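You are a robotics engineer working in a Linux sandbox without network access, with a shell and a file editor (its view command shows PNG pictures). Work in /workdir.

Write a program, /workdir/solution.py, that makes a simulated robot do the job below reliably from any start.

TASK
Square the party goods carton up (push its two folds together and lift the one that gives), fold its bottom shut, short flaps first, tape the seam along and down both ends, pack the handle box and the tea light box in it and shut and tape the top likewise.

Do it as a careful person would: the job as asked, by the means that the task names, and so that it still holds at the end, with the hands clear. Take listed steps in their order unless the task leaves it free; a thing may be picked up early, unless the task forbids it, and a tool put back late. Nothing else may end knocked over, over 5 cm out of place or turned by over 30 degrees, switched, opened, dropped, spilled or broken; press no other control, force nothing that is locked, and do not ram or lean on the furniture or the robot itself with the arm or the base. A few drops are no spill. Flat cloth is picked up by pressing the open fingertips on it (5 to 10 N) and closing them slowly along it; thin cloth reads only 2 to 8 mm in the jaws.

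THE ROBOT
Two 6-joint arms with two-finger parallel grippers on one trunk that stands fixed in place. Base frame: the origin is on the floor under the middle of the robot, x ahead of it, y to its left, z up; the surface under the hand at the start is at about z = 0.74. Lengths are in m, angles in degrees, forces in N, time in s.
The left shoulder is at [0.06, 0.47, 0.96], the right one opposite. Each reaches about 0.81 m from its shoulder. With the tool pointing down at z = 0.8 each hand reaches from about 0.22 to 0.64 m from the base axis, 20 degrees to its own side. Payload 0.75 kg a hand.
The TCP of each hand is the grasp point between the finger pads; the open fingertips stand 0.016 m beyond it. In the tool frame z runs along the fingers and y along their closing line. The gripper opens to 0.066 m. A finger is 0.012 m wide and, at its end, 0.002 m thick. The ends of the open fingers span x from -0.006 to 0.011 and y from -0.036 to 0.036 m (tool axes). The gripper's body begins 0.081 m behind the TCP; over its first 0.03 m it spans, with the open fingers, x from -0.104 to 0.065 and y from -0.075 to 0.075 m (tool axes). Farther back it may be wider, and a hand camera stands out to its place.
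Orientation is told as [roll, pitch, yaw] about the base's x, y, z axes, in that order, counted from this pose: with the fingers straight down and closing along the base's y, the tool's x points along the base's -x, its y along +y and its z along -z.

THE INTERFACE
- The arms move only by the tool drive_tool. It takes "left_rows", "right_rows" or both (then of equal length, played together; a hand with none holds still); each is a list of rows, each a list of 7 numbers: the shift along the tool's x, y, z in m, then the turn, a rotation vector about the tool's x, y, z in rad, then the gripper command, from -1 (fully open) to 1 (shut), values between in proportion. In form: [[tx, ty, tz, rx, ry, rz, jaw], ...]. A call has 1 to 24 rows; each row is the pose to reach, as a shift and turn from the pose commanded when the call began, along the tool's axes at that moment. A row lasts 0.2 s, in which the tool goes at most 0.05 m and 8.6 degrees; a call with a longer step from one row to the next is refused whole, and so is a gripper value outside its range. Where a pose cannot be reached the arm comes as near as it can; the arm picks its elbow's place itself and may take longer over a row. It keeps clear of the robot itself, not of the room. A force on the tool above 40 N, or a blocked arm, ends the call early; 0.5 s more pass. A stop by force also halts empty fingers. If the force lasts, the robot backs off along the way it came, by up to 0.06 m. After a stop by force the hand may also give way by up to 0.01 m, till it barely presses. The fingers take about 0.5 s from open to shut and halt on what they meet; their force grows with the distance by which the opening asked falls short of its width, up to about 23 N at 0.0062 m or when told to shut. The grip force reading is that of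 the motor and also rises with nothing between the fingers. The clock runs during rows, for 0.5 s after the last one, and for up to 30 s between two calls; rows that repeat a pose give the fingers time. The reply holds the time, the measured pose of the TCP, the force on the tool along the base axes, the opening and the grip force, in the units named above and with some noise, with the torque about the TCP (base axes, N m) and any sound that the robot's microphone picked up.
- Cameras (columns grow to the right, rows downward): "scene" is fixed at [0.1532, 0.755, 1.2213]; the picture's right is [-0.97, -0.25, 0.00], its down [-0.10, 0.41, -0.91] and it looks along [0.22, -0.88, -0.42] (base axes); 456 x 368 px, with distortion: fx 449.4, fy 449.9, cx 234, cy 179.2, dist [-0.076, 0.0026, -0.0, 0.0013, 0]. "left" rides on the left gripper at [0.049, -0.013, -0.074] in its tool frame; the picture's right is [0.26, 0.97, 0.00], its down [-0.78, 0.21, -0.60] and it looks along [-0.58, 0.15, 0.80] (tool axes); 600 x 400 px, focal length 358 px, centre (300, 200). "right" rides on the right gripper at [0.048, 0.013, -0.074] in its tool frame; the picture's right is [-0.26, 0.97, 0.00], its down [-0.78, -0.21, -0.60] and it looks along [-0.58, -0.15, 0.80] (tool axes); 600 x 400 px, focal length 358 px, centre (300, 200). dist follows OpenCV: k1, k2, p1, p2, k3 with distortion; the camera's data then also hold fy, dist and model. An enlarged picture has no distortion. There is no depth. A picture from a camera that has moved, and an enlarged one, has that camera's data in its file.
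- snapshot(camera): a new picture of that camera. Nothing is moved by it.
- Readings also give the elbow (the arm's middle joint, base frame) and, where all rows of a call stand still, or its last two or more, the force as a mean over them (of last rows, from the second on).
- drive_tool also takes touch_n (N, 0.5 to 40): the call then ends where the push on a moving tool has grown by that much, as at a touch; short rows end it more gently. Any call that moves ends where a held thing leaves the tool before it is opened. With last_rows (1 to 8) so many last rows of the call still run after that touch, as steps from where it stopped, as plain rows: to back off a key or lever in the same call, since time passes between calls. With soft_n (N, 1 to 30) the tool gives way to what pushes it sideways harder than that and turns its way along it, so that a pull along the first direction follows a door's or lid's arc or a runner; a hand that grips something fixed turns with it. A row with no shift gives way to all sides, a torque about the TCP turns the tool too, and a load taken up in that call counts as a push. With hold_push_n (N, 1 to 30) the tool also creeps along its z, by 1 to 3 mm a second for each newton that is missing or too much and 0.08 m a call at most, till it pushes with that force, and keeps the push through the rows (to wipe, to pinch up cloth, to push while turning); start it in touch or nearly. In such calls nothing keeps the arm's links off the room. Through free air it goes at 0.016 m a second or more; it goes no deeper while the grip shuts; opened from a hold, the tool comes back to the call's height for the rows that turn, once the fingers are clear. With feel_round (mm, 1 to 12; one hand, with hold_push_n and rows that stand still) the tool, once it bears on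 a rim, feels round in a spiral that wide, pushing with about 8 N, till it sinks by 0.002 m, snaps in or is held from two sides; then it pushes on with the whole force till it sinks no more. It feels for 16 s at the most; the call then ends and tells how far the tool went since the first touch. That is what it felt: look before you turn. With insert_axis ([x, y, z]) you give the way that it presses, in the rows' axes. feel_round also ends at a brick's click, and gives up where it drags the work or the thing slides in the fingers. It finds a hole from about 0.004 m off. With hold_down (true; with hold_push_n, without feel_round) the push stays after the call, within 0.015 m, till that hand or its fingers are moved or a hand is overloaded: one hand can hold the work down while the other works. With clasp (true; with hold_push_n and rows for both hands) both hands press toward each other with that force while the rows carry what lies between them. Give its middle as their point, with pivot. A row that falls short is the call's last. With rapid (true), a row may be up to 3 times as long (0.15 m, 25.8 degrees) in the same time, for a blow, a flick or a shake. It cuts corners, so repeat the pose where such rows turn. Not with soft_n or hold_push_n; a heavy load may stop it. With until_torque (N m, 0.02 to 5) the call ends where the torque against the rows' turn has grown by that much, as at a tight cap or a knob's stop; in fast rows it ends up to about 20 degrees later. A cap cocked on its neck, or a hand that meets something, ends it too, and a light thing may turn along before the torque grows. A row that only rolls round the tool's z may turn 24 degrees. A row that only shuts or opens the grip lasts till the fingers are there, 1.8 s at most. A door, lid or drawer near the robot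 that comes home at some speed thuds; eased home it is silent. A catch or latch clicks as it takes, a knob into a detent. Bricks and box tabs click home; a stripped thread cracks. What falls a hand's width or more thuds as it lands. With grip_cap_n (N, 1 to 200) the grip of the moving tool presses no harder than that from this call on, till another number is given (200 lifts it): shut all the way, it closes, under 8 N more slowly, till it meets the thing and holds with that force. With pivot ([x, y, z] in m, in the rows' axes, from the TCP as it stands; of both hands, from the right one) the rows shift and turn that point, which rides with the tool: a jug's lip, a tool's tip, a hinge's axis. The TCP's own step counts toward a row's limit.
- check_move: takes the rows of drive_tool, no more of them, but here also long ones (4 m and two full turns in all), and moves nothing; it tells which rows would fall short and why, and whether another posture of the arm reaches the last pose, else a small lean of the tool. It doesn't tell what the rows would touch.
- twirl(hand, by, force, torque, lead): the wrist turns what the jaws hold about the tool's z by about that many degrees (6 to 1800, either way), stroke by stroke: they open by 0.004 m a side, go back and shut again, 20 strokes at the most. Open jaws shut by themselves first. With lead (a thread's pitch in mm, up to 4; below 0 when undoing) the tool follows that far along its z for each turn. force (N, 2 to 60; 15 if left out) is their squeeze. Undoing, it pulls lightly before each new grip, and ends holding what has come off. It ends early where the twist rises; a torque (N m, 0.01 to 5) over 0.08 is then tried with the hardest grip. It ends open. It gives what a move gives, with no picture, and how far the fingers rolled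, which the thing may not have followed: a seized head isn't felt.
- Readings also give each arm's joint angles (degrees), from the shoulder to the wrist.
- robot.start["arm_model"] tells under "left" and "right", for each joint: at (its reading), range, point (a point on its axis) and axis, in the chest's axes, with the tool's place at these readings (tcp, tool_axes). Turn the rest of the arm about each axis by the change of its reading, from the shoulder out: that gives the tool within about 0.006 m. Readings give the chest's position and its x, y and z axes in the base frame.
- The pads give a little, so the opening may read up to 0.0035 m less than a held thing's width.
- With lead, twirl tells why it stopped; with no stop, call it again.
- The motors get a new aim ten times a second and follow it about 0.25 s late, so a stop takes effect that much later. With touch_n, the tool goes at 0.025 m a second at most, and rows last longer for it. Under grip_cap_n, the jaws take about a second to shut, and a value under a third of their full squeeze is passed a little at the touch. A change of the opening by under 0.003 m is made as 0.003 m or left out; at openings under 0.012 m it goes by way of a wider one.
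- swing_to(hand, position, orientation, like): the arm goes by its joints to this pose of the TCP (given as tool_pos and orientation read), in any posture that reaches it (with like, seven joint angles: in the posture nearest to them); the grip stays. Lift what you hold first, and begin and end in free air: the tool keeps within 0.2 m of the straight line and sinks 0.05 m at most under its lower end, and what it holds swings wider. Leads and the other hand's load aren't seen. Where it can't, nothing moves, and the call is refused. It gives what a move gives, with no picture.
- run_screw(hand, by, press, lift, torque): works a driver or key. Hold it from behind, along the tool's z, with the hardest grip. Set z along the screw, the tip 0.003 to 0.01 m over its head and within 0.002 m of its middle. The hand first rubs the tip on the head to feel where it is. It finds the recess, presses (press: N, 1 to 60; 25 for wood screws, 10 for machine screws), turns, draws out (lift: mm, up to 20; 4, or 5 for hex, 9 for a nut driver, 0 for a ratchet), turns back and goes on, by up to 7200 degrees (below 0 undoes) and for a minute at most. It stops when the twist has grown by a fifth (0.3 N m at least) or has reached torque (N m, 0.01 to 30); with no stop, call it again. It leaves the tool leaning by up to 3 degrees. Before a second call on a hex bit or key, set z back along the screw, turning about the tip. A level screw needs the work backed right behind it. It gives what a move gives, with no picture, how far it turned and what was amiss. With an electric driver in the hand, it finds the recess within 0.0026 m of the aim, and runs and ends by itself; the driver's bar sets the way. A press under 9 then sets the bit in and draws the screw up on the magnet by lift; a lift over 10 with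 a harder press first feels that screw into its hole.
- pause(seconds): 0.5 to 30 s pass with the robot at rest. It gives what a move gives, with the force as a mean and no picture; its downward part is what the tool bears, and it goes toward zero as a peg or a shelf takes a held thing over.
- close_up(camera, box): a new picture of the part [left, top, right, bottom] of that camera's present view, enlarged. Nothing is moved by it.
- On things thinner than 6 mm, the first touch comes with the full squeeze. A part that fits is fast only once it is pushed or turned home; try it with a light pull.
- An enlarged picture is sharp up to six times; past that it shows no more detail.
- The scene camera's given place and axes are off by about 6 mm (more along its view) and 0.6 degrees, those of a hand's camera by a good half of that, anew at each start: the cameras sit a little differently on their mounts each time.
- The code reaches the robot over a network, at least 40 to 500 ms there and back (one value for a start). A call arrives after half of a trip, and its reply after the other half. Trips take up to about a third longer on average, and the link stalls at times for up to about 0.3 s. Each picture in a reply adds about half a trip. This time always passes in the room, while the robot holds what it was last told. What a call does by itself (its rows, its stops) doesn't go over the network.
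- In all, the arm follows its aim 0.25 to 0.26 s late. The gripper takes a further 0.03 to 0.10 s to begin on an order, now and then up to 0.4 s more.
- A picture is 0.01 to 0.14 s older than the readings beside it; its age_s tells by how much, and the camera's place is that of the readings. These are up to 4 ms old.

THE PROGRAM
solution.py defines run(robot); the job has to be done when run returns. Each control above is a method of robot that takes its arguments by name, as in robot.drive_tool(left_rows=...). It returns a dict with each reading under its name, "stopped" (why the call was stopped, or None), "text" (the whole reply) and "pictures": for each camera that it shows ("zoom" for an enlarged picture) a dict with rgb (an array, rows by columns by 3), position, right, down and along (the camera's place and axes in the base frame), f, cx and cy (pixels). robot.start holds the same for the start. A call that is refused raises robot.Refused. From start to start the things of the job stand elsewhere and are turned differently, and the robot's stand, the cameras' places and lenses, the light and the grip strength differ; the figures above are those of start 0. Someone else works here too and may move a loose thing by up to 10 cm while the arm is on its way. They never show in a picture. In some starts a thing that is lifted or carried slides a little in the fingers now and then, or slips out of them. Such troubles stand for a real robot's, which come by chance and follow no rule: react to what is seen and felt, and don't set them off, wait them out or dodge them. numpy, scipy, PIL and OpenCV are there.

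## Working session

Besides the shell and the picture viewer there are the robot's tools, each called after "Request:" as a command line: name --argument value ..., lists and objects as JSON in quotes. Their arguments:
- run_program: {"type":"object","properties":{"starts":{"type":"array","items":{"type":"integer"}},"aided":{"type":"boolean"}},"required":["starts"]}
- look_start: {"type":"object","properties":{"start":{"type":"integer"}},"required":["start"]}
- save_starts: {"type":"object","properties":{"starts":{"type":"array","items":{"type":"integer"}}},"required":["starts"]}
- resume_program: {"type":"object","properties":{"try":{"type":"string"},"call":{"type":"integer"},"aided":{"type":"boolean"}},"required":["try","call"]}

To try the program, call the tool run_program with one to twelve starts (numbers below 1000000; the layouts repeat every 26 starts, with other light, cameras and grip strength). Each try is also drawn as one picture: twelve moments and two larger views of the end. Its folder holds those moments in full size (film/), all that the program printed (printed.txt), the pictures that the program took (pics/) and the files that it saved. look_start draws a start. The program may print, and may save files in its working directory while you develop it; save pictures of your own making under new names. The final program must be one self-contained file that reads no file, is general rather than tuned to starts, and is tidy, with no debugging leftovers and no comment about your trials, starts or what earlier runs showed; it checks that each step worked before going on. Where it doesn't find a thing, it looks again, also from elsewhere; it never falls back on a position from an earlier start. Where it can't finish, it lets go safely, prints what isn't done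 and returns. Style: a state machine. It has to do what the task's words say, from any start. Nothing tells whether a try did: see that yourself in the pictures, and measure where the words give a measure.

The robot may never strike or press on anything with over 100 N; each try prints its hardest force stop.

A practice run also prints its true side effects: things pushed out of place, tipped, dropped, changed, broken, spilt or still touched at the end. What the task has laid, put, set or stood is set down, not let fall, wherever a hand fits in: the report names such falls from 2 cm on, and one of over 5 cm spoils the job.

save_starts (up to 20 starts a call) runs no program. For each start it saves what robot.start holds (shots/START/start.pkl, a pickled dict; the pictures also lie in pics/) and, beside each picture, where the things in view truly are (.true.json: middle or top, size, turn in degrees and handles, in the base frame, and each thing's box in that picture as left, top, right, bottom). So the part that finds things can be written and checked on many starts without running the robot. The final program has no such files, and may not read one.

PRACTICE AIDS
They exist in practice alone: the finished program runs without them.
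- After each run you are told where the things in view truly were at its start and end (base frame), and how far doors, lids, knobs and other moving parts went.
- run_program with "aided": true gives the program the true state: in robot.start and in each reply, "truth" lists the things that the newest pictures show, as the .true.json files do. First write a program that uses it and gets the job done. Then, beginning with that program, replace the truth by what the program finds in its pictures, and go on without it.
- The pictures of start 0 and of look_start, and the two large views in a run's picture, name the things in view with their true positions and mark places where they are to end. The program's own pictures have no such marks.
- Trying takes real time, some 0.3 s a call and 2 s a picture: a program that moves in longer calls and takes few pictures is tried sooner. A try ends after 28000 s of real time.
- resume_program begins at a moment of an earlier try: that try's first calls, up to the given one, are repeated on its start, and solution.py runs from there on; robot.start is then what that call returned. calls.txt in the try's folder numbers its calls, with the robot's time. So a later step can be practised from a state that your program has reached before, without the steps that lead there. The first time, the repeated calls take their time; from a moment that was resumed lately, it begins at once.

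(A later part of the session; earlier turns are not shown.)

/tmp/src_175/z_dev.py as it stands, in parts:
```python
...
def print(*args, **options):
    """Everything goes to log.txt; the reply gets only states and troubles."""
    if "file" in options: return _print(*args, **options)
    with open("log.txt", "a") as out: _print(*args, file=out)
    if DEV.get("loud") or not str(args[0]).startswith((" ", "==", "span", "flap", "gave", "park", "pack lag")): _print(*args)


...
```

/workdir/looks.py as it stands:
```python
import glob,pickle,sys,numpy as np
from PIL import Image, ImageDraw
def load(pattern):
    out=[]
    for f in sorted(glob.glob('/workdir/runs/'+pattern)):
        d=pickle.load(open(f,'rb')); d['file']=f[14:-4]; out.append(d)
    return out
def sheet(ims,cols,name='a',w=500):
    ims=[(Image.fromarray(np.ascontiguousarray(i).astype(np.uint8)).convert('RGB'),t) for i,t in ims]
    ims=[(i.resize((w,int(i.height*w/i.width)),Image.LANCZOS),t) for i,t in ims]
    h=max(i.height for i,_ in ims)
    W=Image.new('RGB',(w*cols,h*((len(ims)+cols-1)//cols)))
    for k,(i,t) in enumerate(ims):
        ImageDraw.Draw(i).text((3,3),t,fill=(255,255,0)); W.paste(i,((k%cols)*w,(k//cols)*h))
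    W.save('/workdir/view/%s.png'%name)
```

Request:
run_program --starts '[284,285,286,287,288,289,291,296,299,301,303,304]'

```text
start 284: the program ran to its end; ended at 1352 s after 699 calls; force stops 0; side effects: none; picture: runs/177_start284/film.png
truly, at the start (base frame, m): handle box middle [0.246, 0.298, 0.759], turned -51.0 degrees; party goods carton inside top [0.275, -0.03, 0.828], turned -90.0 degrees; tea light box middle [0.484, 0.224, 0.758], turned 111.0 degrees; blue tape gun middle [0.354, -0.501, 0.769], turned 10.0 degrees; party goods carton left top flap middle [0.43, 0.005, 0.749], turned to 0.0 degrees (shut 90.0, open 0.0); party goods carton back top flap middle [0.434, -0.2, 0.752], turned to 0.0 degrees (shut 90.0, open 0.0); party goods carton left wall middle [0.33, 0.005, 0.749], turned to 2.0 degrees (shut 90.0, open 0.0); party goods carton front top flap middle [0.434, -0.03, 0.742], turned to 0.0 degrees (shut 90.0, open 0.0); party goods carton back wall middle [0.33, -0.2, 0.752], turned to 178.0 degrees (shut 90.0, open 0.0); party goods carton left bottom flap middle [0.23, 0.005, 0.749], turned to 0.0 degrees (shut 90.0, open 0.0); carton leaflet middle [0.714, -0.135, 0.873], turned -90.0 degrees; party goods carton front bottom flap middle [0.226, -0.03, 0.742], turned to 0.0 degrees (shut 90.0, open 0.0)
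truly, at the end (base frame, m): party goods carton middle [0.377, -0.204, 0.802], turned 166.0 degrees; party goods carton back top flap middle [0.407, -0.077, 0.863], turned to 90.4 degrees (shut 90.0, open 0.0); party goods carton back wall middle [0.417, -0.035, 0.802], turned to 90.4 degrees (shut 90.0, open 0.0); party goods carton right top flap middle [0.32, -0.101, 0.857], turned to 92.5 degrees (shut 90.0, open 0.0); party goods carton left top flap middle [0.473, -0.139, 0.858], turned to 91.9 degrees (shut 90.0, open 0.0); party goods carton front top flap middle [0.387, -0.162, 0.863], turned to 90.3 degrees (shut 90.0, open 0.0); party goods carton left wall middle [0.515, -0.149, 0.802], turned to 89.6 degrees (shut 90.0, open 0.0); carton leaflet middle [0.714, -0.135, 0.873], turned -90.0 degrees; party goods carton right wall middle [0.278, -0.091, 0.802], turned to 89.6 degrees (shut 90.0, open 0.0); blue tape gun middle [0.355, -0.496, 0.769], turned 11.0 degrees
truly, parts that move: party goods carton left top flap turns from 90 (shut) to 0 (open) degrees: 0 at the start, -0.1 to 148.9 on the way, 91.9 at the end; party goods carton back top flap turns from 90 (shut) to 0 (open) degrees: 0 at the start, -8.9 to 90.4 on the way, 90.4 at the end; party goods carton left wall turns from 90 (shut) to 0 (open) degrees: 2 at the start, 2 to 132.1 on the way, 89.6 at the end; party goods carton front top flap turns from 90 (shut) to 0 (open) degrees: 0 at the start, -18.4 to 90.4 on the way, 90.3 at the end; party goods carton back wall turns from 90 (shut) to 0 (open) degrees: 178 at the start, 47.9 to 178 on the way, 90.4 at the end; party goods carton left bottom flap turns from 90 (shut) to 0 (open) degrees: 0 at the start, -0.3 to 164.6 on the way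, 89.8 at the end; party goods carton front bottom flap turns from 90 (shut) to 0 (open) degrees: 0 at the start, -5.4 to 90.7 on the way, 90 at the end; party goods carton back bottom flap turns from 90 (shut) to 0 (open) degrees: 0 at the start, -5.6 to 90.7 on the way, 90 at the end
The carton is packed, shut and taped.

start 285: the program ran to its end; ended at 1138 s after 685 calls; force stops 0; side effects: none; picture: runs/177_start285/film.png
truly, at the start (base frame, m): party goods carton middle [0.398, -0.076, 0.742], turned -62.0 degrees; handle box middle [0.358, 0.215, 0.759], turned -54.0 degrees; party goods carton inside top [0.35, -0.101, 0.828], turned -62.0 degrees; tea light box middle [0.573, 0.136, 0.758], turned 141.0 degrees; party goods carton back bottom flap middle [0.385, -0.275, 0.752], turned to 0.0 degrees (shut 90.0, open 0.0); party goods carton back wall middle [0.477, -0.227, 0.752], turned to 178.0 degrees (shut 90.0, open 0.0); party goods carton front bottom flap middle [0.306, -0.124, 0.742], turned to 0.0 degrees (shut 90.0, open 0.0); party goods carton left bottom flap middle [0.293, -0.091, 0.749], turned to 0.0 degrees (shut 90.0, open 0.0); party goods carton left wall middle [0.382, -0.045, 0.749], turned to 2.0 degrees (shut 90.0, open 0.0); party goods carton left top flap middle [0.47, 0.001, 0.749], turned to 0.0 degrees (shut 90.0, open 0.0); party goods carton back top flap middle [0.569, -0.178, 0.752], turned to 0.0 degrees (shut 90.0, open 0.0); party goods carton front top flap middle [0.49, -0.028, 0.742], turned to 0.0 degrees (shut 90.0, open 0.0); carton leaflet middle [0.77, -0.085, 0.873], turned -88.0 degrees
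truly, at the end (base frame, m): party goods carton middle [0.369, -0.203, 0.802], turned 164.0 degrees; party goods carton back top flap middle [0.399, -0.076, 0.863], turned to 90.0 degrees (shut 90.0, open 0.0); party goods carton back wall middle [0.411, -0.034, 0.802], turned to 92.3 degrees (shut 90.0, open 0.0); party goods carton right top flap middle [0.315, -0.095, 0.858], turned to 91.9 degrees (shut 90.0, open 0.0); party goods carton left top flap middle [0.465, -0.142, 0.859], turned to 89.9 degrees (shut 90.0, open 0.0); party goods carton front top flap middle [0.381, -0.161, 0.863], turned to 90.2 degrees (shut 90.0, open 0.0); party goods carton left wall middle [0.507, -0.152, 0.802], turned to 87.7 degrees (shut 90.0, open 0.0); party goods carton right wall middle [0.273, -0.085, 0.802], turned to 87.7 degrees (shut 90.0, open 0.0); blue tape gun middle [0.536, -0.583, 0.769], turned -9.0 degrees; carton leaflet middle [0.77, -0.085, 0.873], turned -88.0 degrees
truly, parts that move: party goods carton back bottom flap turns from 90 (shut) to 0 (open) degrees: 0 at the start, -4.4 to 90.3 on the way, 90 at the end; party goods carton back wall turns from 90 (shut) to 0 (open) degrees: 178 at the start, 51.9 to 178 on the way, 92.3 at the end; party goods carton front bottom flap turns from 90 (shut) to 0 (open) degrees: 0 at the start, -7.1 to 90.4 on the way, 90 at the end; party goods carton left bottom flap turns from 90 (shut) to 0 (open) degrees: 0 at the start, -0.1 to 165.1 on the way, 89.8 at the end; party goods carton left wall turns from 90 (shut) to 0 (open) degrees: 2 at the start, 2 to 128.1 on the way, 87.7 at the end; party goods carton left top flap turns from 90 (shut) to 0 (open) degrees: 0 at the start, 0 to 148.8 on the way,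 89.9 at the end; party goods carton back top flap turns from 90 (shut) to 0 (open) degrees: 0 at the start, -12.1 to 90.3 on the way, 90 at the end; party goods carton front top flap turns from 90 (shut) to 0 (open) degrees: 0 at the start, -11 to 90.3 on the way, 90.2 at the end
The carton is packed, shut and taped.

start 286: the program ran to its end; ended at 1267 s after 742 calls; force stops 0; side effects: none; picture: runs/177_start286/film.png
truly, at the start (base frame, m): handle box middle [0.27, 0.193, 0.759], turned -99.0 degrees; party goods carton inside top [0.222, -0.15, 0.828], turned -64.0 degrees; tea light box middle [0.443, 0.113, 0.758], turned -46.0 degrees; party goods carton back top flap middle [0.438, -0.233, 0.752], turned to 0.0 degrees (shut 90.0, open 0.0); party goods carton back wall middle [0.345, -0.279, 0.752], turned to 178.0 degrees (shut 90.0, open 0.0); party goods carton front top flap middle [0.364, -0.08, 0.742], turned to 0.0 degrees (shut 90.0, open 0.0); party goods carton left top flap middle [0.345, -0.051, 0.749], turned to 0.0 degrees (shut 90.0, open 0.0); party goods carton left wall middle [0.255, -0.094, 0.749], turned to 2.0 degrees (shut 90.0, open 0.0); party goods carton back bottom flap middle [0.252, -0.324, 0.752], turned to 0.0 degrees (shut 90.0, open 0.0); party goods carton front bottom flap middle [0.177, -0.172, 0.742], turned to 0.0 degrees (shut 90.0, open 0.0); party goods carton left bottom flap middle [0.165, -0.138, 0.749], turned to 0.0 degrees (shut 90.0, open 0.0); carton leaflet middle [0.694, -0.292, 0.873], turned -97.0 degrees
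truly, at the end (base frame, m): party goods carton middle [0.379, -0.184, 0.802], turned 168.0 degrees; carton leaflet middle [0.694, -0.292, 0.873], turned -97.0 degrees; party goods carton back top flap middle [0.403, -0.055, 0.863], turned to 90.3 degrees (shut 90.0, open 0.0); party goods carton back wall middle [0.412, -0.013, 0.802], turned to 91.5 degrees (shut 90.0, open 0.0); party goods carton left top flap middle [0.472, -0.116, 0.859], turned to 90.5 degrees (shut 90.0, open 0.0); party goods carton right top flap middle [0.319, -0.08, 0.858], turned to 91.8 degrees (shut 90.0, open 0.0); party goods carton left wall middle [0.515, -0.124, 0.802], turned to 88.5 degrees (shut 90.0, open 0.0); party goods carton front top flap middle [0.388, -0.141, 0.863], turned to 90.2 degrees (shut 90.0, open 0.0); party goods carton right wall middle [0.277, -0.072, 0.802], turned to 88.5 degrees (shut 90.0, open 0.0)
truly, parts that move: party goods carton back top flap turns from 90 (shut) to 0 (open) degrees: 0 at the start, -11.7 to 90.4 on the way, 90.3 at the end; party goods carton back wall turns from 90 (shut) to 0 (open) degrees: 178 at the start, 46.9 to 178 on the way, 91.5 at the end; party goods carton front top flap turns from 90 (shut) to 0 (open) degrees: 0 at the start, -8.3 to 90.3 on the way, 90.2 at the end; party goods carton left top flap turns from 90 (shut) to 0 (open) degrees: 0 at the start, 0 to 149.1 on the way, 90.5 at the end; party goods carton left wall turns from 90 (shut) to 0 (open) degrees: 2 at the start, 2 to 133.1 on the way, 88.5 at the end; party goods carton back bottom flap turns from 90 (shut) to 0 (open) degrees: 0 at the start, -17 to 90.3 on the way, 89.9 at the end; party goods carton front bottom flap turns from 90 (shut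) to 0 (open) degrees: 0 at the start, -15.5 to 90.3 on the way, 90 at the end; party goods carton left bottom flap turns from 90 (shut) to 0 (open) degrees: 0 at the start, -2.4 to 157.8 on the way, 89.8 at the end
pack: stopped in row 7 (left hand): the held thing left the tool
The carton is packed, shut and taped.

start 287: the program ran to its end; ended at 1163 s after 695 calls; force stops 0; side effects: none; picture: runs/177_start287/film.png
truly, at the start (base frame, m): party goods carton middle [0.396, -0.169, 0.742], turned -83.0 degrees; handle box middle [0.391, 0.161, 0.759], turned -55.0 degrees; party goods carton inside top [0.342, -0.176, 0.828], turned -83.0 degrees; tea light box middle [0.528, 0.097, 0.758], turned 88.0 degrees; party goods carton back wall middle [0.418, -0.338, 0.752], turned to 178.0 degrees (shut 90.0, open 0.0); party goods carton back top flap middle [0.521, -0.324, 0.752], turned to 0.0 degrees (shut 90.0, open 0.0); party goods carton back bottom flap middle [0.315, -0.351, 0.752], turned to 0.0 degrees (shut 90.0, open 0.0); party goods carton left wall middle [0.392, -0.134, 0.749], turned to 2.0 degrees (shut 90.0, open 0.0); party goods carton left bottom flap middle [0.293, -0.147, 0.749], turned to 0.0 degrees (shut 90.0, open 0.0); party goods carton left top flap middle [0.491, -0.121, 0.749], turned to 0.0 degrees (shut 90.0, open 0.0); party goods carton front top flap middle [0.499, -0.156, 0.742], turned to 0.0 degrees (shut 90.0, open 0.0); party goods carton front bottom flap middle [0.293, -0.182, 0.742], turned to 0.0 degrees (shut 90.0, open 0.0); blue tape gun middle [0.53, -0.633, 0.769], turned 28.0 degrees; carton leaflet middle [0.781, -0.265, 0.873], turned -87.0 degrees
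truly, at the end (base frame, m): party goods carton middle [0.379, -0.208, 0.802], turned 166.0 degrees; party goods carton back top flap middle [0.407, -0.081, 0.863], turned to 90.3 degrees (shut 90.0, open 0.0); party goods carton back wall middle [0.418, -0.039, 0.802], turned to 91.8 degrees (shut 90.0, open 0.0); party goods carton left top flap middle [0.475, -0.144, 0.859], turned to 90.0 degrees (shut 90.0, open 0.0); party goods carton right top flap middle [0.323, -0.103, 0.859], turned to 90.1 degrees (shut 90.0, open 0.0); carton leaflet middle [0.781, -0.265, 0.873], turned -87.0 degrees; party goods carton front top flap middle [0.39, -0.167, 0.863], turned to 90.1 degrees (shut 90.0, open 0.0); party goods carton left wall middle [0.517, -0.154, 0.802], turned to 88.2 degrees (shut 90.0, open 0.0); party goods carton right wall middle [0.281, -0.093, 0.802], turned to 88.2 degrees (shut 90.0, open 0.0); blue tape gun middle [0.536, -0.626, 0.769], turned 28.0 degrees
truly, parts that move: party goods carton back wall turns from 90 (shut) to 0 (open) degrees: 178 at the start, 47.3 to 178 on the way, 91.8 at the end; party goods carton back top flap turns from 90 (shut) to 0 (open) degrees: 0 at the start, -9.1 to 90.3 on the way, 90.3 at the end; party goods carton back bottom flap turns from 90 (shut) to 0 (open) degrees: 0 at the start, -2.7 to 90.5 on the way, 90 at the end; party goods carton left wall turns from 90 (shut) to 0 (open) degrees: 2 at the start, 2 to 132.7 on the way, 88.2 at the end; party goods carton left bottom flap turns from 90 (shut) to 0 (open) degrees: 0 at the start, 0 to 162.8 on the way, 89.8 at the end; party goods carton left top flap turns from 90 (shut) to 0 (open) degrees: 0 at the start, 0 to 148.8 on the way, 90 at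 the end; party goods carton front top flap turns from 90 (shut) to 0 (open) degrees: 0 at the start, -6.5 to 90.3 on the way, 90.1 at the end; party goods carton front bottom flap turns from 90 (shut) to 0 (open) degrees: 0 at the start, -3 to 90.7 on the way, 90 at the end
The carton is packed, shut and taped.

start 288: the program ran to its end; ended at 1193 s after 742 calls; force stops 0; side effects: none; picture: runs/177_start288/film.png
truly, at the start (base frame, m): party goods carton middle [0.436, -0.219, 0.742], turned -75.0 degrees; handle box middle [0.358, 0.029, 0.759], turned -85.0 degrees; party goods carton inside top [0.383, -0.233, 0.828], turned -75.0 degrees; tea light box middle [0.5, 0.041, 0.758], turned -49.0 degrees; party goods carton left bottom flap middle [0.33, -0.211, 0.749], turned to 0.0 degrees (shut 90.0, open 0.0); party goods carton front bottom flap middle [0.335, -0.246, 0.742], turned to 0.0 degrees (shut 90.0, open 0.0); party goods carton left wall middle [0.427, -0.186, 0.749], turned to 2.0 degrees (shut 90.0, open 0.0); party goods carton back bottom flap middle [0.379, -0.41, 0.752], turned to 0.0 degrees (shut 90.0, open 0.0); party goods carton left top flap middle [0.523, -0.16, 0.749], turned to 0.0 degrees (shut 90.0, open 0.0); party goods carton back wall middle [0.479, -0.384, 0.752], turned to 178.0 degrees (shut 90.0, open 0.0); party goods carton front top flap middle [0.536, -0.193, 0.742], turned to 0.0 degrees (shut 90.0, open 0.0); party goods carton back top flap middle [0.579, -0.357, 0.752], turned to 0.0 degrees (shut 90.0, open 0.0)
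truly, at the end (base frame, m): party goods carton middle [0.378, -0.193, 0.802], turned 166.0 degrees; party goods carton back top flap middle [0.403, -0.065, 0.863], turned to 90.1 degrees (shut 90.0, open 0.0); party goods carton back wall middle [0.414, -0.023, 0.802], turned to 92.3 degrees (shut 90.0, open 0.0); party goods carton right top flap middle [0.32, -0.088, 0.857], turned to 93.3 degrees (shut 90.0, open 0.0); party goods carton left top flap middle [0.472, -0.128, 0.859], turned to 89.9 degrees (shut 90.0, open 0.0); party goods carton front top flap middle [0.389, -0.151, 0.863], turned to 90.2 degrees (shut 90.0, open 0.0); party goods carton left wall middle [0.514, -0.137, 0.802], turned to 87.7 degrees (shut 90.0, open 0.0); party goods carton right wall middle [0.278, -0.079, 0.802], turned to 87.7 degrees (shut 90.0, open 0.0); carton leaflet middle [0.841, -0.231, 0.873], turned -90.0 degrees; blue tape gun middle [0.578, -0.618, 0.769], turned 28.0 degrees
truly, parts that move: party goods carton left bottom flap turns from 90 (shut) to 0 (open) degrees: 0 at the start, 0 to 163.3 on the way, 89.7 at the end; party goods carton front bottom flap turns from 90 (shut) to 0 (open) degrees: 0 at the start, -4.7 to 90.5 on the way, 90 at the end; party goods carton left wall turns from 90 (shut) to 0 (open) degrees: 2 at the start, 2 to 134 on the way, 87.7 at the end; party goods carton back bottom flap turns from 90 (shut) to 0 (open) degrees: 0 at the start, -2.9 to 90.3 on the way, 90 at the end; party goods carton left top flap turns from 90 (shut) to 0 (open) degrees: 0 at the start, -2.7 to 149.3 on the way, 89.9 at the end; party goods carton back wall turns from 90 (shut) to 0 (open) degrees: 178 at the start, 46 to 178 on the way, 92.3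 at the end; party goods carton front top flap turns from 90 (shut) to 0 (open) degrees: 0 at the start, -13.9 to 90.3 on the way, 90.2 at the end; party goods carton back top flap turns from 90 (shut) to 0 (open) degrees: 0 at the start, -10.6 to 90.4 on the way, 90.1 at the end
make_room: stopped in row 7 (left hand): the held thing left the tool
The carton is packed, shut and taped.

start 289: the program ran to its end; ended at 1341 s after 715 calls; force stops 0; side effects: none; picture: runs/177_start289/film.png
truly, at the start (base frame, m): party goods carton middle [0.53, -0.24, 0.742], turned -103.0 degrees; handle box middle [0.357, 0.13, 0.759], turned 51.0 degrees; party goods carton inside top [0.477, -0.227, 0.828], turned -103.0 degrees; tea light box middle [0.533, 0.037, 0.758], turned -1.0 degrees; party goods carton back bottom flap middle [0.39, -0.381, 0.752], turned to 0.0 degrees (shut 90.0, open 0.0); party goods carton front bottom flap middle [0.429, -0.216, 0.742], turned to 0.0 degrees (shut 90.0, open 0.0); party goods carton left bottom flap middle [0.441, -0.182, 0.749], turned to 0.0 degrees (shut 90.0, open 0.0); party goods carton back wall middle [0.491, -0.405, 0.752], turned to 178.0 degrees (shut 90.0, open 0.0); party goods carton left wall middle [0.538, -0.206, 0.749], turned to 2.0 degrees (shut 90.0, open 0.0); party goods carton back top flap middle [0.592, -0.429, 0.752], turned to 0.0 degrees (shut 90.0, open 0.0); party goods carton front top flap middle [0.631, -0.264, 0.742], turned to 0.0 degrees (shut 90.0, open 0.0); party goods carton left top flap middle [0.635, -0.229, 0.749], turned to 0.0 degrees (shut 90.0, open 0.0)
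truly, at the end (base frame, m): party goods carton middle [0.38, -0.196, 0.802], turned 166.0 degrees; party goods carton back top flap middle [0.406, -0.068, 0.863], turned to 89.8 degrees (shut 90.0, open 0.0); party goods carton back wall middle [0.417, -0.026, 0.802], turned to 92.3 degrees (shut 90.0, open 0.0); party goods carton right top flap middle [0.322, -0.09, 0.857], turned to 93.4 degrees (shut 90.0, open 0.0); party goods carton left top flap middle [0.474, -0.132, 0.859], turned to 89.9 degrees (shut 90.0, open 0.0); carton leaflet middle [0.807, -0.289, 0.873], turned -92.0 degrees; party goods carton front top flap middle [0.391, -0.154, 0.863], turned to 90.2 degrees (shut 90.0, open 0.0); party goods carton left wall middle [0.516, -0.141, 0.802], turned to 87.7 degrees (shut 90.0, open 0.0); party goods carton right wall middle [0.28, -0.08, 0.802], turned to 87.7 degrees (shut 90.0, open 0.0); blue tape gun middle [0.539, -0.672, 0.769], turned 30.0 degrees
truly, parts that move: party goods carton back bottom flap turns from 90 (shut) to 0 (open) degrees: 0 at the start, -9.1 to 90.3 on the way, 90 at the end; party goods carton front bottom flap turns from 90 (shut) to 0 (open) degrees: 0 at the start, -6.1 to 90.5 on the way, 90.1 at the end; party goods carton left bottom flap turns from 90 (shut) to 0 (open) degrees: 0 at the start, 0 to 166.7 on the way, 89.7 at the end; party goods carton back wall turns from 90 (shut) to 0 (open) degrees: 178 at the start, 49.6 to 178 on the way, 92.3 at the end; party goods carton left wall turns from 90 (shut) to 0 (open) degrees: 2 at the start, 2 to 130.4 on the way, 87.7 at the end; party goods carton back top flap turns from 90 (shut) to 0 (open) degrees: 0 at the start, -10.5 to 90.4 on the way, 89.8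 at the end; party goods carton front top flap turns from 90 (shut) to 0 (open) degrees: 0 at the start, -12.4 to 90.3 on the way, 90.2 at the end; party goods carton left top flap turns from 90 (shut) to 0 (open) degrees: 0 at the start, 0 to 148.8 on the way, 89.9 at the end
The carton is packed, shut and taped.

start 291: the program ran to its end; ended at 1203 s after 705 calls; force stops 0; side effects: none; picture: runs/177_start291/film.png
truly, at the start (base frame, m): handle box middle [0.389, 0.091, 0.759], turned -104.0 degrees; party goods carton inside top [0.397, -0.229, 0.828], turned -111.0 degrees; tea light box middle [0.527, 0.058, 0.758], turned -24.0 degrees; party goods carton back wall middle [0.385, -0.407, 0.752], turned to 178.0 degrees (shut 90.0, open 0.0); party goods carton back bottom flap middle [0.289, -0.369, 0.752], turned to 0.0 degrees (shut 90.0, open 0.0); party goods carton back top flap middle [0.482, -0.445, 0.752], turned to 0.0 degrees (shut 90.0, open 0.0); party goods carton left wall middle [0.46, -0.216, 0.749], turned to 2.0 degrees (shut 90.0, open 0.0); party goods carton front bottom flap middle [0.351, -0.211, 0.742], turned to 0.0 degrees (shut 90.0, open 0.0); party goods carton left bottom flap middle [0.367, -0.18, 0.749], turned to 0.0 degrees (shut 90.0, open 0.0); party goods carton front top flap middle [0.544, -0.287, 0.742], turned to 0.0 degrees (shut 90.0, open 0.0); party goods carton left top flap middle [0.553, -0.253, 0.749], turned to 0.0 degrees (shut 90.0, open 0.0); carton leaflet middle [0.752, -0.271, 0.873], turned -92.0 degrees; blue tape gun middle [0.398, -0.693, 0.769], turned 7.0 degrees
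truly, at the end (base frame, m): party goods carton middle [0.378, -0.195, 0.802], turned 164.0 degrees; party goods carton back top flap middle [0.409, -0.069, 0.863], turned to 90.2 degrees (shut 90.0, open 0.0); carton leaflet middle [0.752, -0.271, 0.873], turned -92.0 degrees; party goods carton back wall middle [0.421, -0.027, 0.802], turned to 91.8 degrees (shut 90.0, open 0.0); party goods carton left top flap middle [0.475, -0.135, 0.859], turned to 90.0 degrees (shut 90.0, open 0.0); party goods carton right top flap middle [0.324, -0.088, 0.858], turned to 91.2 degrees (shut 90.0, open 0.0); party goods carton left wall middle [0.517, -0.145, 0.802], turned to 88.2 degrees (shut 90.0, open 0.0); party goods carton front top flap middle [0.39, -0.154, 0.863], turned to 90.2 degrees (shut 90.0, open 0.0); party goods carton right wall middle [0.283, -0.077, 0.802], turned to 88.2 degrees (shut 90.0, open 0.0)
truly, parts that move: party goods carton back wall turns from 90 (shut) to 0 (open) degrees: 178 at the start, 47.2 to 178 on the way, 91.8 at the end; party goods carton back bottom flap turns from 90 (shut) to 0 (open) degrees: 0 at the start, -5.1 to 90.3 on the way, 90 at the end; party goods carton back top flap turns from 90 (shut) to 0 (open) degrees: 0 at the start, -15.2 to 90.3 on the way, 90.2 at the end; party goods carton left wall turns from 90 (shut) to 0 (open) degrees: 2 at the start, 2 to 132.8 on the way, 88.2 at the end; party goods carton front bottom flap turns from 90 (shut) to 0 (open) degrees: 0 at the start, -5.2 to 90.3 on the way, 90 at the end; party goods carton left bottom flap turns from 90 (shut) to 0 (open) degrees: 0 at the start, -1 to 161.9 on the way, 89.8 at the end; party goods carton front top flap turns from 90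 (shut) to 0 (open) degrees: 0 at the start, -14.2 to 90.3 on the way, 90.2 at the end; party goods carton left top flap turns from 90 (shut) to 0 (open) degrees: 0 at the start, -0.8 to 148.9 on the way, 90 at the end
The carton is packed, shut and taped.

start 296: the program ran to its end; ended at 835 s after 444 calls; force stops 1, the hardest at 40 N; side effects: none; picture: runs/177_start296/film.png
truly, at the start (base frame, m): party goods carton middle [0.489, -0.229, 0.742], turned -90.0 degrees; handle box middle [0.34, 0.103, 0.759], turned 109.0 degrees; party goods carton inside top [0.434, -0.229, 0.828], turned -90.0 degrees; tea light box middle [0.475, 0.004, 0.758], turned 88.0 degrees; party goods carton back bottom flap middle [0.385, -0.399, 0.752], turned to 0.0 degrees (shut 90.0, open 0.0); party goods carton right bottom flap middle [0.388, -0.434, 0.745], turned to -0.0 degrees (shut 90.0, open 0.0); party goods carton back wall middle [0.488, -0.399, 0.752], turned to 178.0 degrees (shut 90.0, open 0.0); party goods carton front bottom flap middle [0.385, -0.229, 0.742], turned to 0.0 degrees (shut 90.0, open 0.0); party goods carton left bottom flap middle [0.389, -0.194, 0.749], turned to 0.0 degrees (shut 90.0, open 0.0); party goods carton back top flap middle [0.592, -0.399, 0.752], turned to 0.0 degrees (shut 90.0, open 0.0); party goods carton left wall middle [0.489, -0.194, 0.749], turned to 2.0 degrees (shut 90.0, open 0.0); blue tape gun middle [0.454, -0.651, 0.769], turned 10.0 degrees; party goods carton front top flap middle [0.593, -0.229, 0.742], turned to 0.0 degrees (shut 90.0, open 0.0); party goods carton left top flap middle [0.589, -0.194, 0.749], turned to 0.0 degrees (shut 90.0, open 0.0)
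truly, at the end (base frame, m): party goods carton middle [0.33, -0.174, 0.886], turned -15.0 degrees; handle box middle [0.36, 0.205, 0.759], turned 175.0 degrees; party goods carton inside top [0.352, -0.09, 0.941], turned -15.0 degrees; tea light box middle [0.537, 0.203, 0.758], turned 175.0 degrees; party goods carton front bottom flap middle [0.339, -0.14, 0.973], turned to 53.6 degrees (shut 90.0, open 0.0); party goods carton left bottom flap middle [0.279, -0.072, 0.942], turned to 91.2 degrees (shut 90.0, open 0.0); party goods carton right bottom flap middle [0.432, -0.109, 0.943], turned to 90.2 degrees (shut 90.0, open 0.0); party goods carton back bottom flap middle [0.372, -0.041, 0.973], turned to 52.7 degrees (shut 90.0, open 0.0); party goods carton right wall middle [0.473, -0.122, 0.886], turned to 87.7 degrees (shut 90.0, open 0.0); party goods carton left wall middle [0.238, -0.06, 0.886], turned to 87.7 degrees (shut 90.0, open 0.0); party goods carton front top flap middle [0.329, -0.178, 0.783], turned to -5.5 degrees (shut 90.0, open 0.0); party goods carton back wall middle [0.381, -0.008, 0.886], turned to 92.3 degrees (shut 90.0, open 0.0)
truly, parts that move: party goods carton back bottom flap turns from 90 (shut) to 0 (open) degrees: 0 at the start, -4.8 to 90.4 on the way, 52.7 at the end; party goods carton right bottom flap turns from 90 (shut) to 0 (open) degrees: -0 at the start, -0.8 to 163.9 on the way, 90.2 at the end; party goods carton back wall turns from 90 (shut) to 0 (open) degrees: 178 at the start, 50.2 to 178 on the way, 92.3 at the end; party goods carton front bottom flap turns from 90 (shut) to 0 (open) degrees: 0 at the start, -5.1 to 90.6 on the way, 53.6 at the end; party goods carton left bottom flap turns from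 90 (shut) to 0 (open) degrees: 0 at the start, 0 to 164.3 on the way, 91.2 at the end; party goods carton back top flap turns from 90 (shut) to 0 (open) degrees: 0 at the start, -9.2 to 18.3 on the way, 1.1 at the end; party goods carton left wall turns from 90 (shut) to 0 (open) degrees: 2 at the start, 2 to 129.8 on the way, 87.7 at the end; party goods carton front top flap turns from 90 (shut) to 0 (open) degrees: 0 at the start, -19.5 to 3.1 on the way, -5.5 at the end
take_gun: stopped in row 17 (right hand): the held thing left the tool
fetch_gun: the tape gun is not in the hand
recover: stopped in row 4 (right hand): the force on the tool passed its limit at 40 N (the readings are from after the stop)
fetch_gun: stopped in row 16 (right hand): the held thing left the tool
fetch_gun: stopped in row 14 (right hand): the held thing left the tool
fetch_gun: stopped in row 10 (right hand): the held thing left the tool
take_gun: the tape gun does not lie with its hub up
take_gun: the tape gun does not lie with its hub up
take_gun: the tape gun does not lie with its hub up
take_gun: the tape gun does not lie with its hub up
take_gun: the tape gun does not lie with its hub up
take_gun: the tape gun does not lie with its hub up
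take_gun: the tape gun does not lie with its hub up
Not done: tape the bottom; pack the handle box; pack the tea light box; fold the top shut; tape the top; put the tape gun back

start 299: the program ran to its end; ended at 483 s after 308 calls; force stops 0; side effects: parcel front bottom is still touched; picture: runs/177_start299/film.png
truly, at the start (base frame, m): handle box middle [0.366, 0.178, 0.759], turned 103.0 degrees; party goods carton inside top [0.375, -0.03, 0.828], turned -90.0 degrees; tea light box middle [0.586, 0.275, 0.758], turned 90.0 degrees; party goods carton front bottom flap middle [0.326, -0.03, 0.742], turned to 0.0 degrees (shut 90.0, open 0.0); party goods carton back bottom flap middle [0.326, -0.2, 0.752], turned to 0.0 degrees (shut 90.0, open 0.0); party goods carton left bottom flap middle [0.33, 0.005, 0.749], turned to 0.0 degrees (shut 90.0, open 0.0); party goods carton back wall middle [0.43, -0.2, 0.752], turned to 178.0 degrees (shut 90.0, open 0.0); party goods carton left wall middle [0.43, 0.005, 0.749], turned to 2.0 degrees (shut 90.0, open 0.0); party goods carton front top flap middle [0.534, -0.03, 0.742], turned to 0.0 degrees (shut 90.0, open 0.0); party goods carton back top flap middle [0.534, -0.2, 0.752], turned to 0.0 degrees (shut 90.0, open 0.0); party goods carton left top flap middle [0.53, 0.005, 0.749], turned to 0.0 degrees (shut 90.0, open 0.0)
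truly, at the end (base frame, m): party goods carton middle [0.291, -0.043, 0.792], turned -94.0 degrees; handle box middle [0.364, 0.311, 0.759], turned 174.0 degrees; tea light box middle [0.548, 0.312, 0.758], turned 175.0 degrees; party goods carton back bottom flap middle [0.254, -0.08, 0.988], turned to -0.4 degrees (shut 90.0, open 0.0); party goods carton right bottom flap middle [0.219, -0.179, 0.907], turned to 0.4 degrees (shut 90.0, open 0.0); party goods carton back wall middle [0.35, -0.087, 0.949], turned to 103.6 degrees (shut 90.0, open 0.0); party goods carton right wall middle [0.312, -0.186, 0.871], turned to 76.4 degrees (shut 90.0, open 0.0); party goods carton back top flap middle [0.447, -0.093, 0.911], turned to 0.1 degrees (shut 90.0, open 0.0); party goods carton left bottom flap middle [0.236, 0.056, 0.906], turned to 10.4 degrees (shut 90.0, open 0.0); party goods carton right top flap middle [0.405, -0.193, 0.834], turned to -0.8 degrees (shut 90.0, open 0.0); party goods carton left wall middle [0.329, 0.057, 0.871], turned to 76.4 degrees (shut 90.0, open 0.0)
truly, parts that move: party goods carton front bottom flap turns from 90 (shut) to 0 (open) degrees: 0 at the start, -0.2 to 1.1 on the way, -0.2 at the end; party goods carton back bottom flap turns from 90 (shut) to 0 (open) degrees: 0 at the start, -2 to 0.1 on the way, -0.4 at the end; party goods carton left bottom flap turns from 90 (shut) to 0 (open) degrees: 0 at the start, 0 to 27.4 on the way, 10.4 at the end; party goods carton back wall turns from 90 (shut) to 0 (open) degrees: 178 at the start, 49.7 to 178 on the way, 103.6 at the end; party goods carton left wall turns from 90 (shut) to 0 (open) degrees: 2 at the start, 2 to 130.3 on the way, 76.4 at the end; party goods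 carton front top flap turns from 90 (shut) to 0 (open) degrees: 0 at the start, 0 to 9 on the way, 2.2 at the end; party goods carton back top flap turns from 90 (shut) to 0 (open) degrees: 0 at the start, 0 to 0.1 on the way, 0.1 at the end; party goods carton left top flap turns from 90 (shut) to 0 (open) degrees: 0 at the start, 0 to 3.1 on the way, 1.1 at the end
check_standing: the carton is not seen
check_standing: the carton is not seen
check_standing: the carton is not seen
check_standing: the carton is not seen
check_standing: the carton is not seen
check_standing: the carton is not seen
check_standing: the carton is not seen
check_standing: the carton is not seen
check_standing: the carton is not seen
check_standing: the carton is not seen
check_standing: the carton is not seen
check_standing: the carton is not seen
check_standing: the carton is not seen
Not done: fold the bottom shut; tape the bottom; pack the handle box; pack the tea light box; fold the top shut; tape the top; put the tape gun back

start 301: the program ran to its end; ended at 1184 s after 722 calls; force stops 0; side effects: none; picture: runs/177_start301/film.png
truly, at the start (base frame, m): handle box middle [0.294, 0.181, 0.759], turned 98.0 degrees; party goods carton inside top [0.244, -0.121, 0.828], turned -70.0 degrees; tea light box middle [0.427, 0.163, 0.758], turned -115.0 degrees; party goods carton back top flap middle [0.451, -0.226, 0.752], turned to 0.0 degrees (shut 90.0, open 0.0); party goods carton back wall middle [0.353, -0.262, 0.752], turned to 178.0 degrees (shut 90.0, open 0.0); party goods carton back bottom flap middle [0.256, -0.297, 0.752], turned to 0.0 degrees (shut 90.0, open 0.0); party goods carton front top flap middle [0.393, -0.067, 0.742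], turned to 0.0 degrees (shut 90.0, open 0.0); carton leaflet middle [0.683, -0.224, 0.873], turned -87.0 degrees; party goods carton left top flap middle [0.377, -0.035, 0.749], turned to 0.0 degrees (shut 90.0, open 0.0); party goods carton left wall middle [0.283, -0.069, 0.749], turned to 2.0 degrees (shut 90.0, open 0.0); party goods carton front bottom flap middle [0.198, -0.138, 0.742], turned to 0.0 degrees (shut 90.0, open 0.0); party goods carton left bottom flap middle [0.189, -0.104, 0.749], turned to 0.0 degrees (shut 90.0, open 0.0); blue tape gun middle [0.352, -0.547, 0.769], turned 4.0 degrees; cord end middle [0.237, 0.523, 0.746], turned 180.0 degrees
truly, at the end (base frame, m): party goods carton middle [0.375, -0.197, 0.802], turned 167.0 degrees; carton leaflet middle [0.683, -0.224, 0.873], turned -87.0 degrees; party goods carton back top flap middle [0.399, -0.069, 0.863], turned to 90.1 degrees (shut 90.0, open 0.0); party goods carton left top flap middle [0.468, -0.131, 0.859], turned to 89.8 degrees (shut 90.0, open 0.0); party goods carton back wall middle [0.409, -0.027, 0.802], turned to 91.8 degrees (shut 90.0, open 0.0); party goods carton right top flap middle [0.315, -0.093, 0.859], turned to 90.6 degrees (shut 90.0, open 0.0); party goods carton left wall middle [0.511, -0.139, 0.802], turned to 88.2 degrees (shut 90.0, open 0.0); party goods carton front top flap middle [0.385, -0.155, 0.863], turned to 89.7 degrees (shut 90.0, open 0.0); party goods carton right wall middle [0.273, -0.085, 0.802], turned to 88.2 degrees (shut 90.0, open 0.0); blue tape gun middle [0.348, -0.542, 0.769], turned 4.0 degrees
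truly, parts that move: party goods carton back top flap turns from 90 (shut) to 0 (open) degrees: 0 at the start, -12.9 to 90.3 on the way, 90.1 at the end; party goods carton back wall turns from 90 (shut) to 0 (open) degrees: 178 at the start, 46.2 to 178 on the way, 91.8 at the end; party goods carton back bottom flap turns from 90 (shut) to 0 (open) degrees: 0 at the start, -5.4 to 90.3 on the way, 90 at the end; party goods carton front top flap turns from 90 (shut) to 0 (open) degrees: 0 at the start, -13.2 to 90.3 on the way, 89.7 at the end; party goods carton left top flap turns from 90 (shut) to 0 (open) degrees: 0 at the start, 0 to 148.9 on the way, 89.8 at the end; party goods carton left wall turns from 90 (shut) to 0 (open) degrees: 2 at the start, 2 to 133.8 on the way, 88.2 at the end; party goods carton front bottom flap turns from 90 (shut) to 0 (open) degrees: 0 at the start, -3.3 to 90.3 on the way, 90 at the end; party goods carton left bottom flap turns from 90 (shut) to 0 (open) degrees: 0 at the start, -2 to 162.3 on the way, 89.8 at the end
The carton is packed, shut and taped.

start 303: the program ran to its end; ended at 1107 s after 690 calls; force stops 0; side effects: none; picture: runs/177_start303/film.png
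truly, at the start (base frame, m): handle box middle [0.32, 0.164, 0.759], turned 39.0 degrees; party goods carton inside top [0.35, -0.057, 0.828], turned -80.0 degrees; tea light box middle [0.522, 0.239, 0.758], turned -4.0 degrees; party goods carton front bottom flap middle [0.302, -0.065, 0.742], turned to 0.0 degrees (shut 90.0, open 0.0); party goods carton left bottom flap middle [0.3, -0.03, 0.749], turned to 0.0 degrees (shut 90.0, open 0.0); party goods carton back bottom flap middle [0.33, -0.233, 0.752], turned to 0.0 degrees (shut 90.0, open 0.0); party goods carton left wall middle [0.398, -0.014, 0.749], turned to 2.0 degrees (shut 90.0, open 0.0); party goods carton back wall middle [0.433, -0.216, 0.752], turned to 178.0 degrees (shut 90.0, open 0.0); party goods carton front top flap middle [0.507, -0.031, 0.742], turned to 0.0 degrees (shut 90.0, open 0.0); party goods carton left top flap middle [0.497, 0.003, 0.749], turned to 0.0 degrees (shut 90.0, open 0.0); party goods carton back top flap middle [0.535, -0.198, 0.752], turned to 0.0 degrees (shut 90.0, open 0.0)
truly, at the end (base frame, m): party goods carton middle [0.384, -0.191, 0.802], turned 169.0 degrees; party goods carton back top flap middle [0.408, -0.062, 0.863], turned to 90.3 degrees (shut 90.0, open 0.0); party goods carton left top flap middle [0.477, -0.121, 0.859], turned to 90.5 degrees (shut 90.0, open 0.0); party goods carton back wall middle [0.416, -0.02, 0.802], turned to 90.7 degrees (shut 90.0, open 0.0); party goods carton right top flap middle [0.323, -0.09, 0.858], turned to 91.4 degrees (shut 90.0, open 0.0); party goods carton left wall middle [0.52, -0.129, 0.802], turned to 89.3 degrees (shut 90.0, open 0.0); party goods carton front top flap middle [0.393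, -0.148, 0.863], turned to 90.3 degrees (shut 90.0, open 0.0); carton leaflet middle [0.764, -0.135, 0.873], turned -90.0 degrees; blue tape gun middle [0.403, -0.487, 0.769], turned 11.0 degrees; party goods carton right wall middle [0.281, -0.082, 0.802], turned to 89.3 degrees (shut 90.0, open 0.0)
truly, parts that move: party goods carton front bottom flap turns from 90 (shut) to 0 (open) degrees: 0 at the start, -2 to 90.8 on the way, 90 at the end; party goods carton left bottom flap turns from 90 (shut) to 0 (open) degrees: 0 at the start, -1.4 to 163.5 on the way, 89.8 at the end; party goods carton back bottom flap turns from 90 (shut) to 0 (open) degrees: 0 at the start, -4 to 90.6 on the way, 90 at the end; party goods carton left wall turns from 90 (shut) to 0 (open) degrees: 2 at the start, 2 to 134.6 on the way, 89.3 at the end; party goods carton back wall turns from 90 (shut) to 0 (open) degrees: 178 at the start, 45.4 to 178 on the way, 90.7 at the end; party goods carton front top flap turns from 90 (shut) to 0 (open) degrees: 0 at the start, -11.2 to 90.6 on the way, 90.3 at the end; party goods carton left top flap turns from 90 (shut) to 0 (open) degrees: 0 at the start, 0 to 148.6 on the way, 90.5 at the end; party goods carton back top flap turns from 90 (shut) to 0 (open) degrees: 0 at the start, -11.9 to 90.5 on the way, 90.3 at the end
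The carton is packed, shut and taped.

start 304: the program ran to its end; ended at 1113 s after 695 calls; force stops 0; side effects: none; picture: runs/177_start304/film.png
truly, at the start (base frame, m): handle box middle [0.295, 0.243, 0.759], turned 10.0 degrees; party goods carton inside top [0.234, -0.003, 0.828], turned -88.0 degrees; tea light box middle [0.47, 0.32, 0.758], turned 103.0 degrees; party goods carton left wall middle [0.287, 0.034, 0.749], turned to 2.0 degrees (shut 90.0, open 0.0); party goods carton left bottom flap middle [0.188, 0.03, 0.749], turned to 0.0 degrees (shut 90.0, open 0.0); party goods carton back wall middle [0.295, -0.171, 0.752], turned to 178.0 degrees (shut 90.0, open 0.0); party goods carton front bottom flap middle [0.185, -0.005, 0.742], turned to 0.0 degrees (shut 90.0, open 0.0); party goods carton left top flap middle [0.387, 0.038, 0.749], turned to 0.0 degrees (shut 90.0, open 0.0); party goods carton front top flap middle [0.393, 0.003, 0.742], turned to 0.0 degrees (shut 90.0, open 0.0); party goods carton back bottom flap middle [0.192, -0.175, 0.752], turned to 0.0 degrees (shut 90.0, open 0.0); party goods carton back top flap middle [0.399, -0.167, 0.752], turned to 0.0 degrees (shut 90.0, open 0.0)
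truly, at the end (base frame, m): party goods carton middle [0.376, -0.191, 0.802], turned 163.0 degrees; party goods carton back top flap middle [0.409, -0.065, 0.863], turned to 90.0 degrees (shut 90.0, open 0.0); party goods carton back wall middle [0.421, -0.024, 0.802], turned to 91.3 degrees (shut 90.0, open 0.0); party goods carton left top flap middle [0.474, -0.131, 0.859], turned to 89.8 degrees (shut 90.0, open 0.0); party goods carton right top flap middle [0.323, -0.084, 0.859], turned to 89.8 degrees (shut 90.0, open 0.0); party goods carton front top flap middle [0.388, -0.15, 0.864], turned to 88.9 degrees (shut 90.0, open 0.0); party goods carton left wall middle [0.515, -0.142, 0.802], turned to 88.7 degrees (shut 90.0, open 0.0); blue tape gun middle [0.402, -0.431, 0.769], turned 8.0 degrees; party goods carton right wall middle [0.282, -0.073, 0.802], turned to 88.7 degrees (shut 90.0, open 0.0); carton leaflet middle [0.687, -0.056, 0.873], turned -95.0 degrees
truly, parts that move: party goods carton left wall turns from 90 (shut) to 0 (open) degrees: 2 at the start, 2 to 123 on the way, 88.7 at the end; party goods carton left bottom flap turns from 90 (shut) to 0 (open) degrees: 0 at the start, -1 to 161 on the way, 89.7 at the end; party goods carton back wall turns from 90 (shut) to 0 (open) degrees: 178 at the start, 57 to 178 on the way, 91.3 at the end; party goods carton front bottom flap turns from 90 (shut) to 0 (open) degrees: 0 at the start, -5.8 to 90.3 on the way, 90 at the end; party goods carton left top flap turns from 90 (shut) to 0 (open) degrees: 0 at the start, 0 to 148.8 on the way, 89.8 at the end; party goods carton front top flap turns from 90 (shut) to 0 (open) degrees: 0 at the start, -11.4 to 89.5 on the way, 88.9 at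 the end; party goods carton back bottom flap turns from 90 (shut) to 0 (open) degrees: 0 at the start, -5.7 to 90.3 on the way, 90 at the end; party goods carton back top flap turns from 90 (shut) to 0 (open) degrees: 0 at the start, -13.7 to 90.3 on the way, 90 at the end
The carton is packed, shut and taped.
```

```bash
cd /workdir; python3 - <<'E'
import sys,glob; sys.path.insert(0,'/workdir')
import numpy as np
from PIL import Image
from looks import sheet
L=lambda f:(np.array(Image.open(f).convert('RGB')),f.split('start')[1])
a=sorted(glob.glob('runs/177_start299/film/*.png')); p=sorted(glob.glob('runs/177_start299/pics/*_scene.png'))
print([f.split('/')[-1] for f in a]); print([f.split('/')[-1][:3] for f in p])
b=sorted(glob.glob('runs/177_start296/film/*.png'))
sheet([L(f) for f in a[2:5]+a[-1:]+p[3:7]+b[6:9]+b[-1:]],4,'a',390)
E
sed -n '/def stand_up/,/def break_short/p' solution.py | head -50; sed -n '/    def roll(self/,/^    def [a-qs-z]/p' solution.py; grep -n "^STAND_UP\|^TURN_OVER" -A4 solution.py; sed -n '/    def step(self/,/    def see(/p' solution.py
```

```text
['00_0s.png', '01_41s.png', '02_100s.png', '03_156s.png', '04_220s.png', '05_276s.png', '06_333s.png', '07_359s.png', '08_387s.png', '09_417s.png', '10_460s.png', '11_483s.png']
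['000', '003', '008', '036', '070', '075', '093', '124', '140', '144', '148', '155', '159', '163', '170', '174', '178', '185', '189', '193', '200', '204', '208', '215', '219', '223', '230', '234', '238', '245', '249', '253', '260', '264', '268', '275', '279', '283', '290', '294', '298', '305', '309', '313', '320', '324', '328']
    def stand_up(self):
        """Rolls the opened carton off its side, so that it stands with its bottom up."""
        opening = self.see_lying()
        if opening < 45:
            return "place_blank"
        self.done.add("square the carton up")
        middle = Place(*self.carton.point(-HALF_WIDTH * cosd(opening))[:2], self.carton.yaw)
        self.work.roll(middle, WORK["bottom"], STAND_UP)
        self.carton = WORK["bottom"]
        return "check_standing"

    def check_standing(self):
        stands = self.see(self.carton.point(z=TABLE + 0.1), lambda: self.eyes.stands(self.carton))
        return "break_short_flaps" if stands else "stand_up"

    def break_creases(self, flaps, goal):
        """Bends a pair of flaps in and notes whether they were felt to give; tells whether they jammed."""
        fresh = not self.bends[self.end, flaps.wall] and self.visits[self.end, "missed"] < 2
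        self.visits[self.end, "missed"] += fresh
        held_back = self.work.bend_flaps(flaps, self.carton, goal, RIM[self.end], fresh)
        self.visits[self.end, "missed"] = 0
        self.bends[self.end, flaps.wall] += (held_back < GIVEN) + (held_back < JAMMED or self.end == "bottom")
        self.carton = goal
        return held_back > JAMMED

    def broken(self, flaps, angle):
        """Whether flaps that are seen to lean in by angle are past their first resistance."""
        return self.bends[self.end, flaps.wall] >= (2 if angle > 10 else 4)

    def break_short_flaps(self):
    def roll(self, start, goal, way):
        """Clasps two opposite walls and turns the carton about the line between the hands.

        The hands stay nearly square to the walls, since a fingertip that leans slides off. The open left
        hand meets its wall first and gives the turn; the shut right hand bears on one point opposite.
        """
        arms = self.arms
        half = HALF_WIDTH if way.wall % 180 else HALF_LENGTH
        start_z, goal_z = way.heights
        jaws = {"left": OPEN, "right": SHUT}

        def palm(hand, place, z, angle, outside):
            frame = rot_z(place.yaw + way.wall - 90)
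            offset = vec(way.offset[0], SIDE[hand] * (half + outside), way.offset[1])
            axes = rot_x(SIDE[hand] * way.droop) @ rot_y(way.twist + angle) @ leaning(SIDE[hand] * 90, 90)
            return tip_at(place.point(z=z) + frame @ rot_y(angle) @ offset, frame @ axes, jaws[hand])

        def clasp(hand, place, z, angle):
            force = -SIDE[hand] * squeeze * heading(place.yaw + way.wall)
            return pushing(hand, palm(hand, place, z, angle, 0), force)

        def height(angle):
            return (rot_y(angle) @ vec(way.offset[0], 0, way.offset[1]))[2]

        def tips():
            return np.mean([arms.tip(hand)[2] for hand in HANDS])

        def in_reach(place):
            return all(posture(hand, palm(hand, place, start_z + rise, 0, outside)) is not None
                       for hand in HANDS for rise, outside in ((0.2, 0.08), (0, 0.05), (0, -0.02)))

        # Where the hands cannot meet the walls squarely, their clasp turns the carton to them.
        turns = [start._replace(yaw=start.yaw + off) for off in sorted(range(-36, 37, 3), key=abs)]
        start = next(filter(in_reach, turns), start)
        arms.swing(**{hand: palm(hand, start, start_z + 0.2, 0, 0.08) for hand in HANDS})
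        arms.both(lambda hand: palm(hand, start, start_z + 0.004, 0, 0.05))
        arms.both(lambda hand: palm(hand, start, start_z + 0.004, 0, 0.01 - 0.02 * SIDE[hand]), step=0.012)
        for squeeze in CLASPS:
            with contextlib.suppress(Trouble):
                arms.both(lambda hand: clasp(hand, start, start_z + 0.004, 0), step=0.01, hold=2)
                break
        else:
            raise Trouble("the hands are stopped short of their clasp")
        self.check_clasp(half)
        sag = tips() - start_z - height(0)
        arms.both(lambda hand: [clasp(hand, start.toward(goal, share), start_z + 0.025, 0)
                                for share in np.linspace(0, 1, 6)], step=0.02, turn=5.1, hold=0)
        arms.both(lambda hand: [clasp(hand, goal, ROLLING_AXIS - height(angle), angle)
                                for angle in np.linspace(0, way.angle, abs(way.angle) // 10 + 1) if way.angle]
                  + [clasp(hand, goal, goal_z + 0.02, way.angle)], step=0.02, turn=5.1)
        self.check_clasp(half)
        above = tips() - (goal_z + height(way.angle) + sag) + 0.004
        with contextlib.suppress(Trouble):  # A stop by force, too, means that the carton is down.
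            while above > 0 and sum(arms.force(hand)[2] for hand in HANDS) < 26:
                arms.both(lambda hand: shifted(arms.command[hand], -min(above, 0.01) * UP), step=0.008)
                above -= min(above, 0.01)
        arms.both(lambda hand: palm(hand, goal, goal_z + 0.005 + max(above, 0), way.angle, 0.03), step=0.01)
        arms.both(lambda hand: palm(hand, goal, goal_z + 0.2, way.angle, 0.09))

    def spare(self, half):
1026:STAND_UP = Way(0, (TABLE + HALF_WIDTH, RIM_INVERTED - WALL / 2), (-0.03, 0.015), 90, 45, 0)
1027:TURN_OVER = Way(-90, (RIM_INVERTED - WALL / 2, RIM_UPRIGHT - WALL / 2), (0, -0.024), -180, 195, 4)
1028-CARRY_LEVEL = {end: Way(-90, (rim - WALL / 2,) * 2, (0, 0), 0, 15, 0) for end, rim in RIM.items()}
1029-
1030-# A pair of flaps: the left hand's wall, its hinge's distance from the middle and height over the rim, how
1031-# far toward the robot the hands pinch and tilt, their outward lean at the outset and the end, and the bend.
    def step(self):
        state = self.state
        self.visits[self.end, state] += 1
        if self.visited(state) > (MOST_TROUBLES if state == "recover" else MOST_VISITS):
            self.state = "give_up"
            return
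        try:
            self.state = getattr(self, state)()
        except Trouble as trouble:
            print(f"{state}: {trouble}")
            self.failed = self.failed if state == "recover" else state
            self.state = None if state == "give_up" else "recover"

    def visited(self, state):
        return self.visits[self.end, state]

    def to_pack(self):
        return [name for name in BOX_SIZES if "pack the " + name not in self.done]

    # ------------------------------------------------------------------------ looking

    def see(self, target, find, hands=HANDS, azimuth=100, **limits):
```

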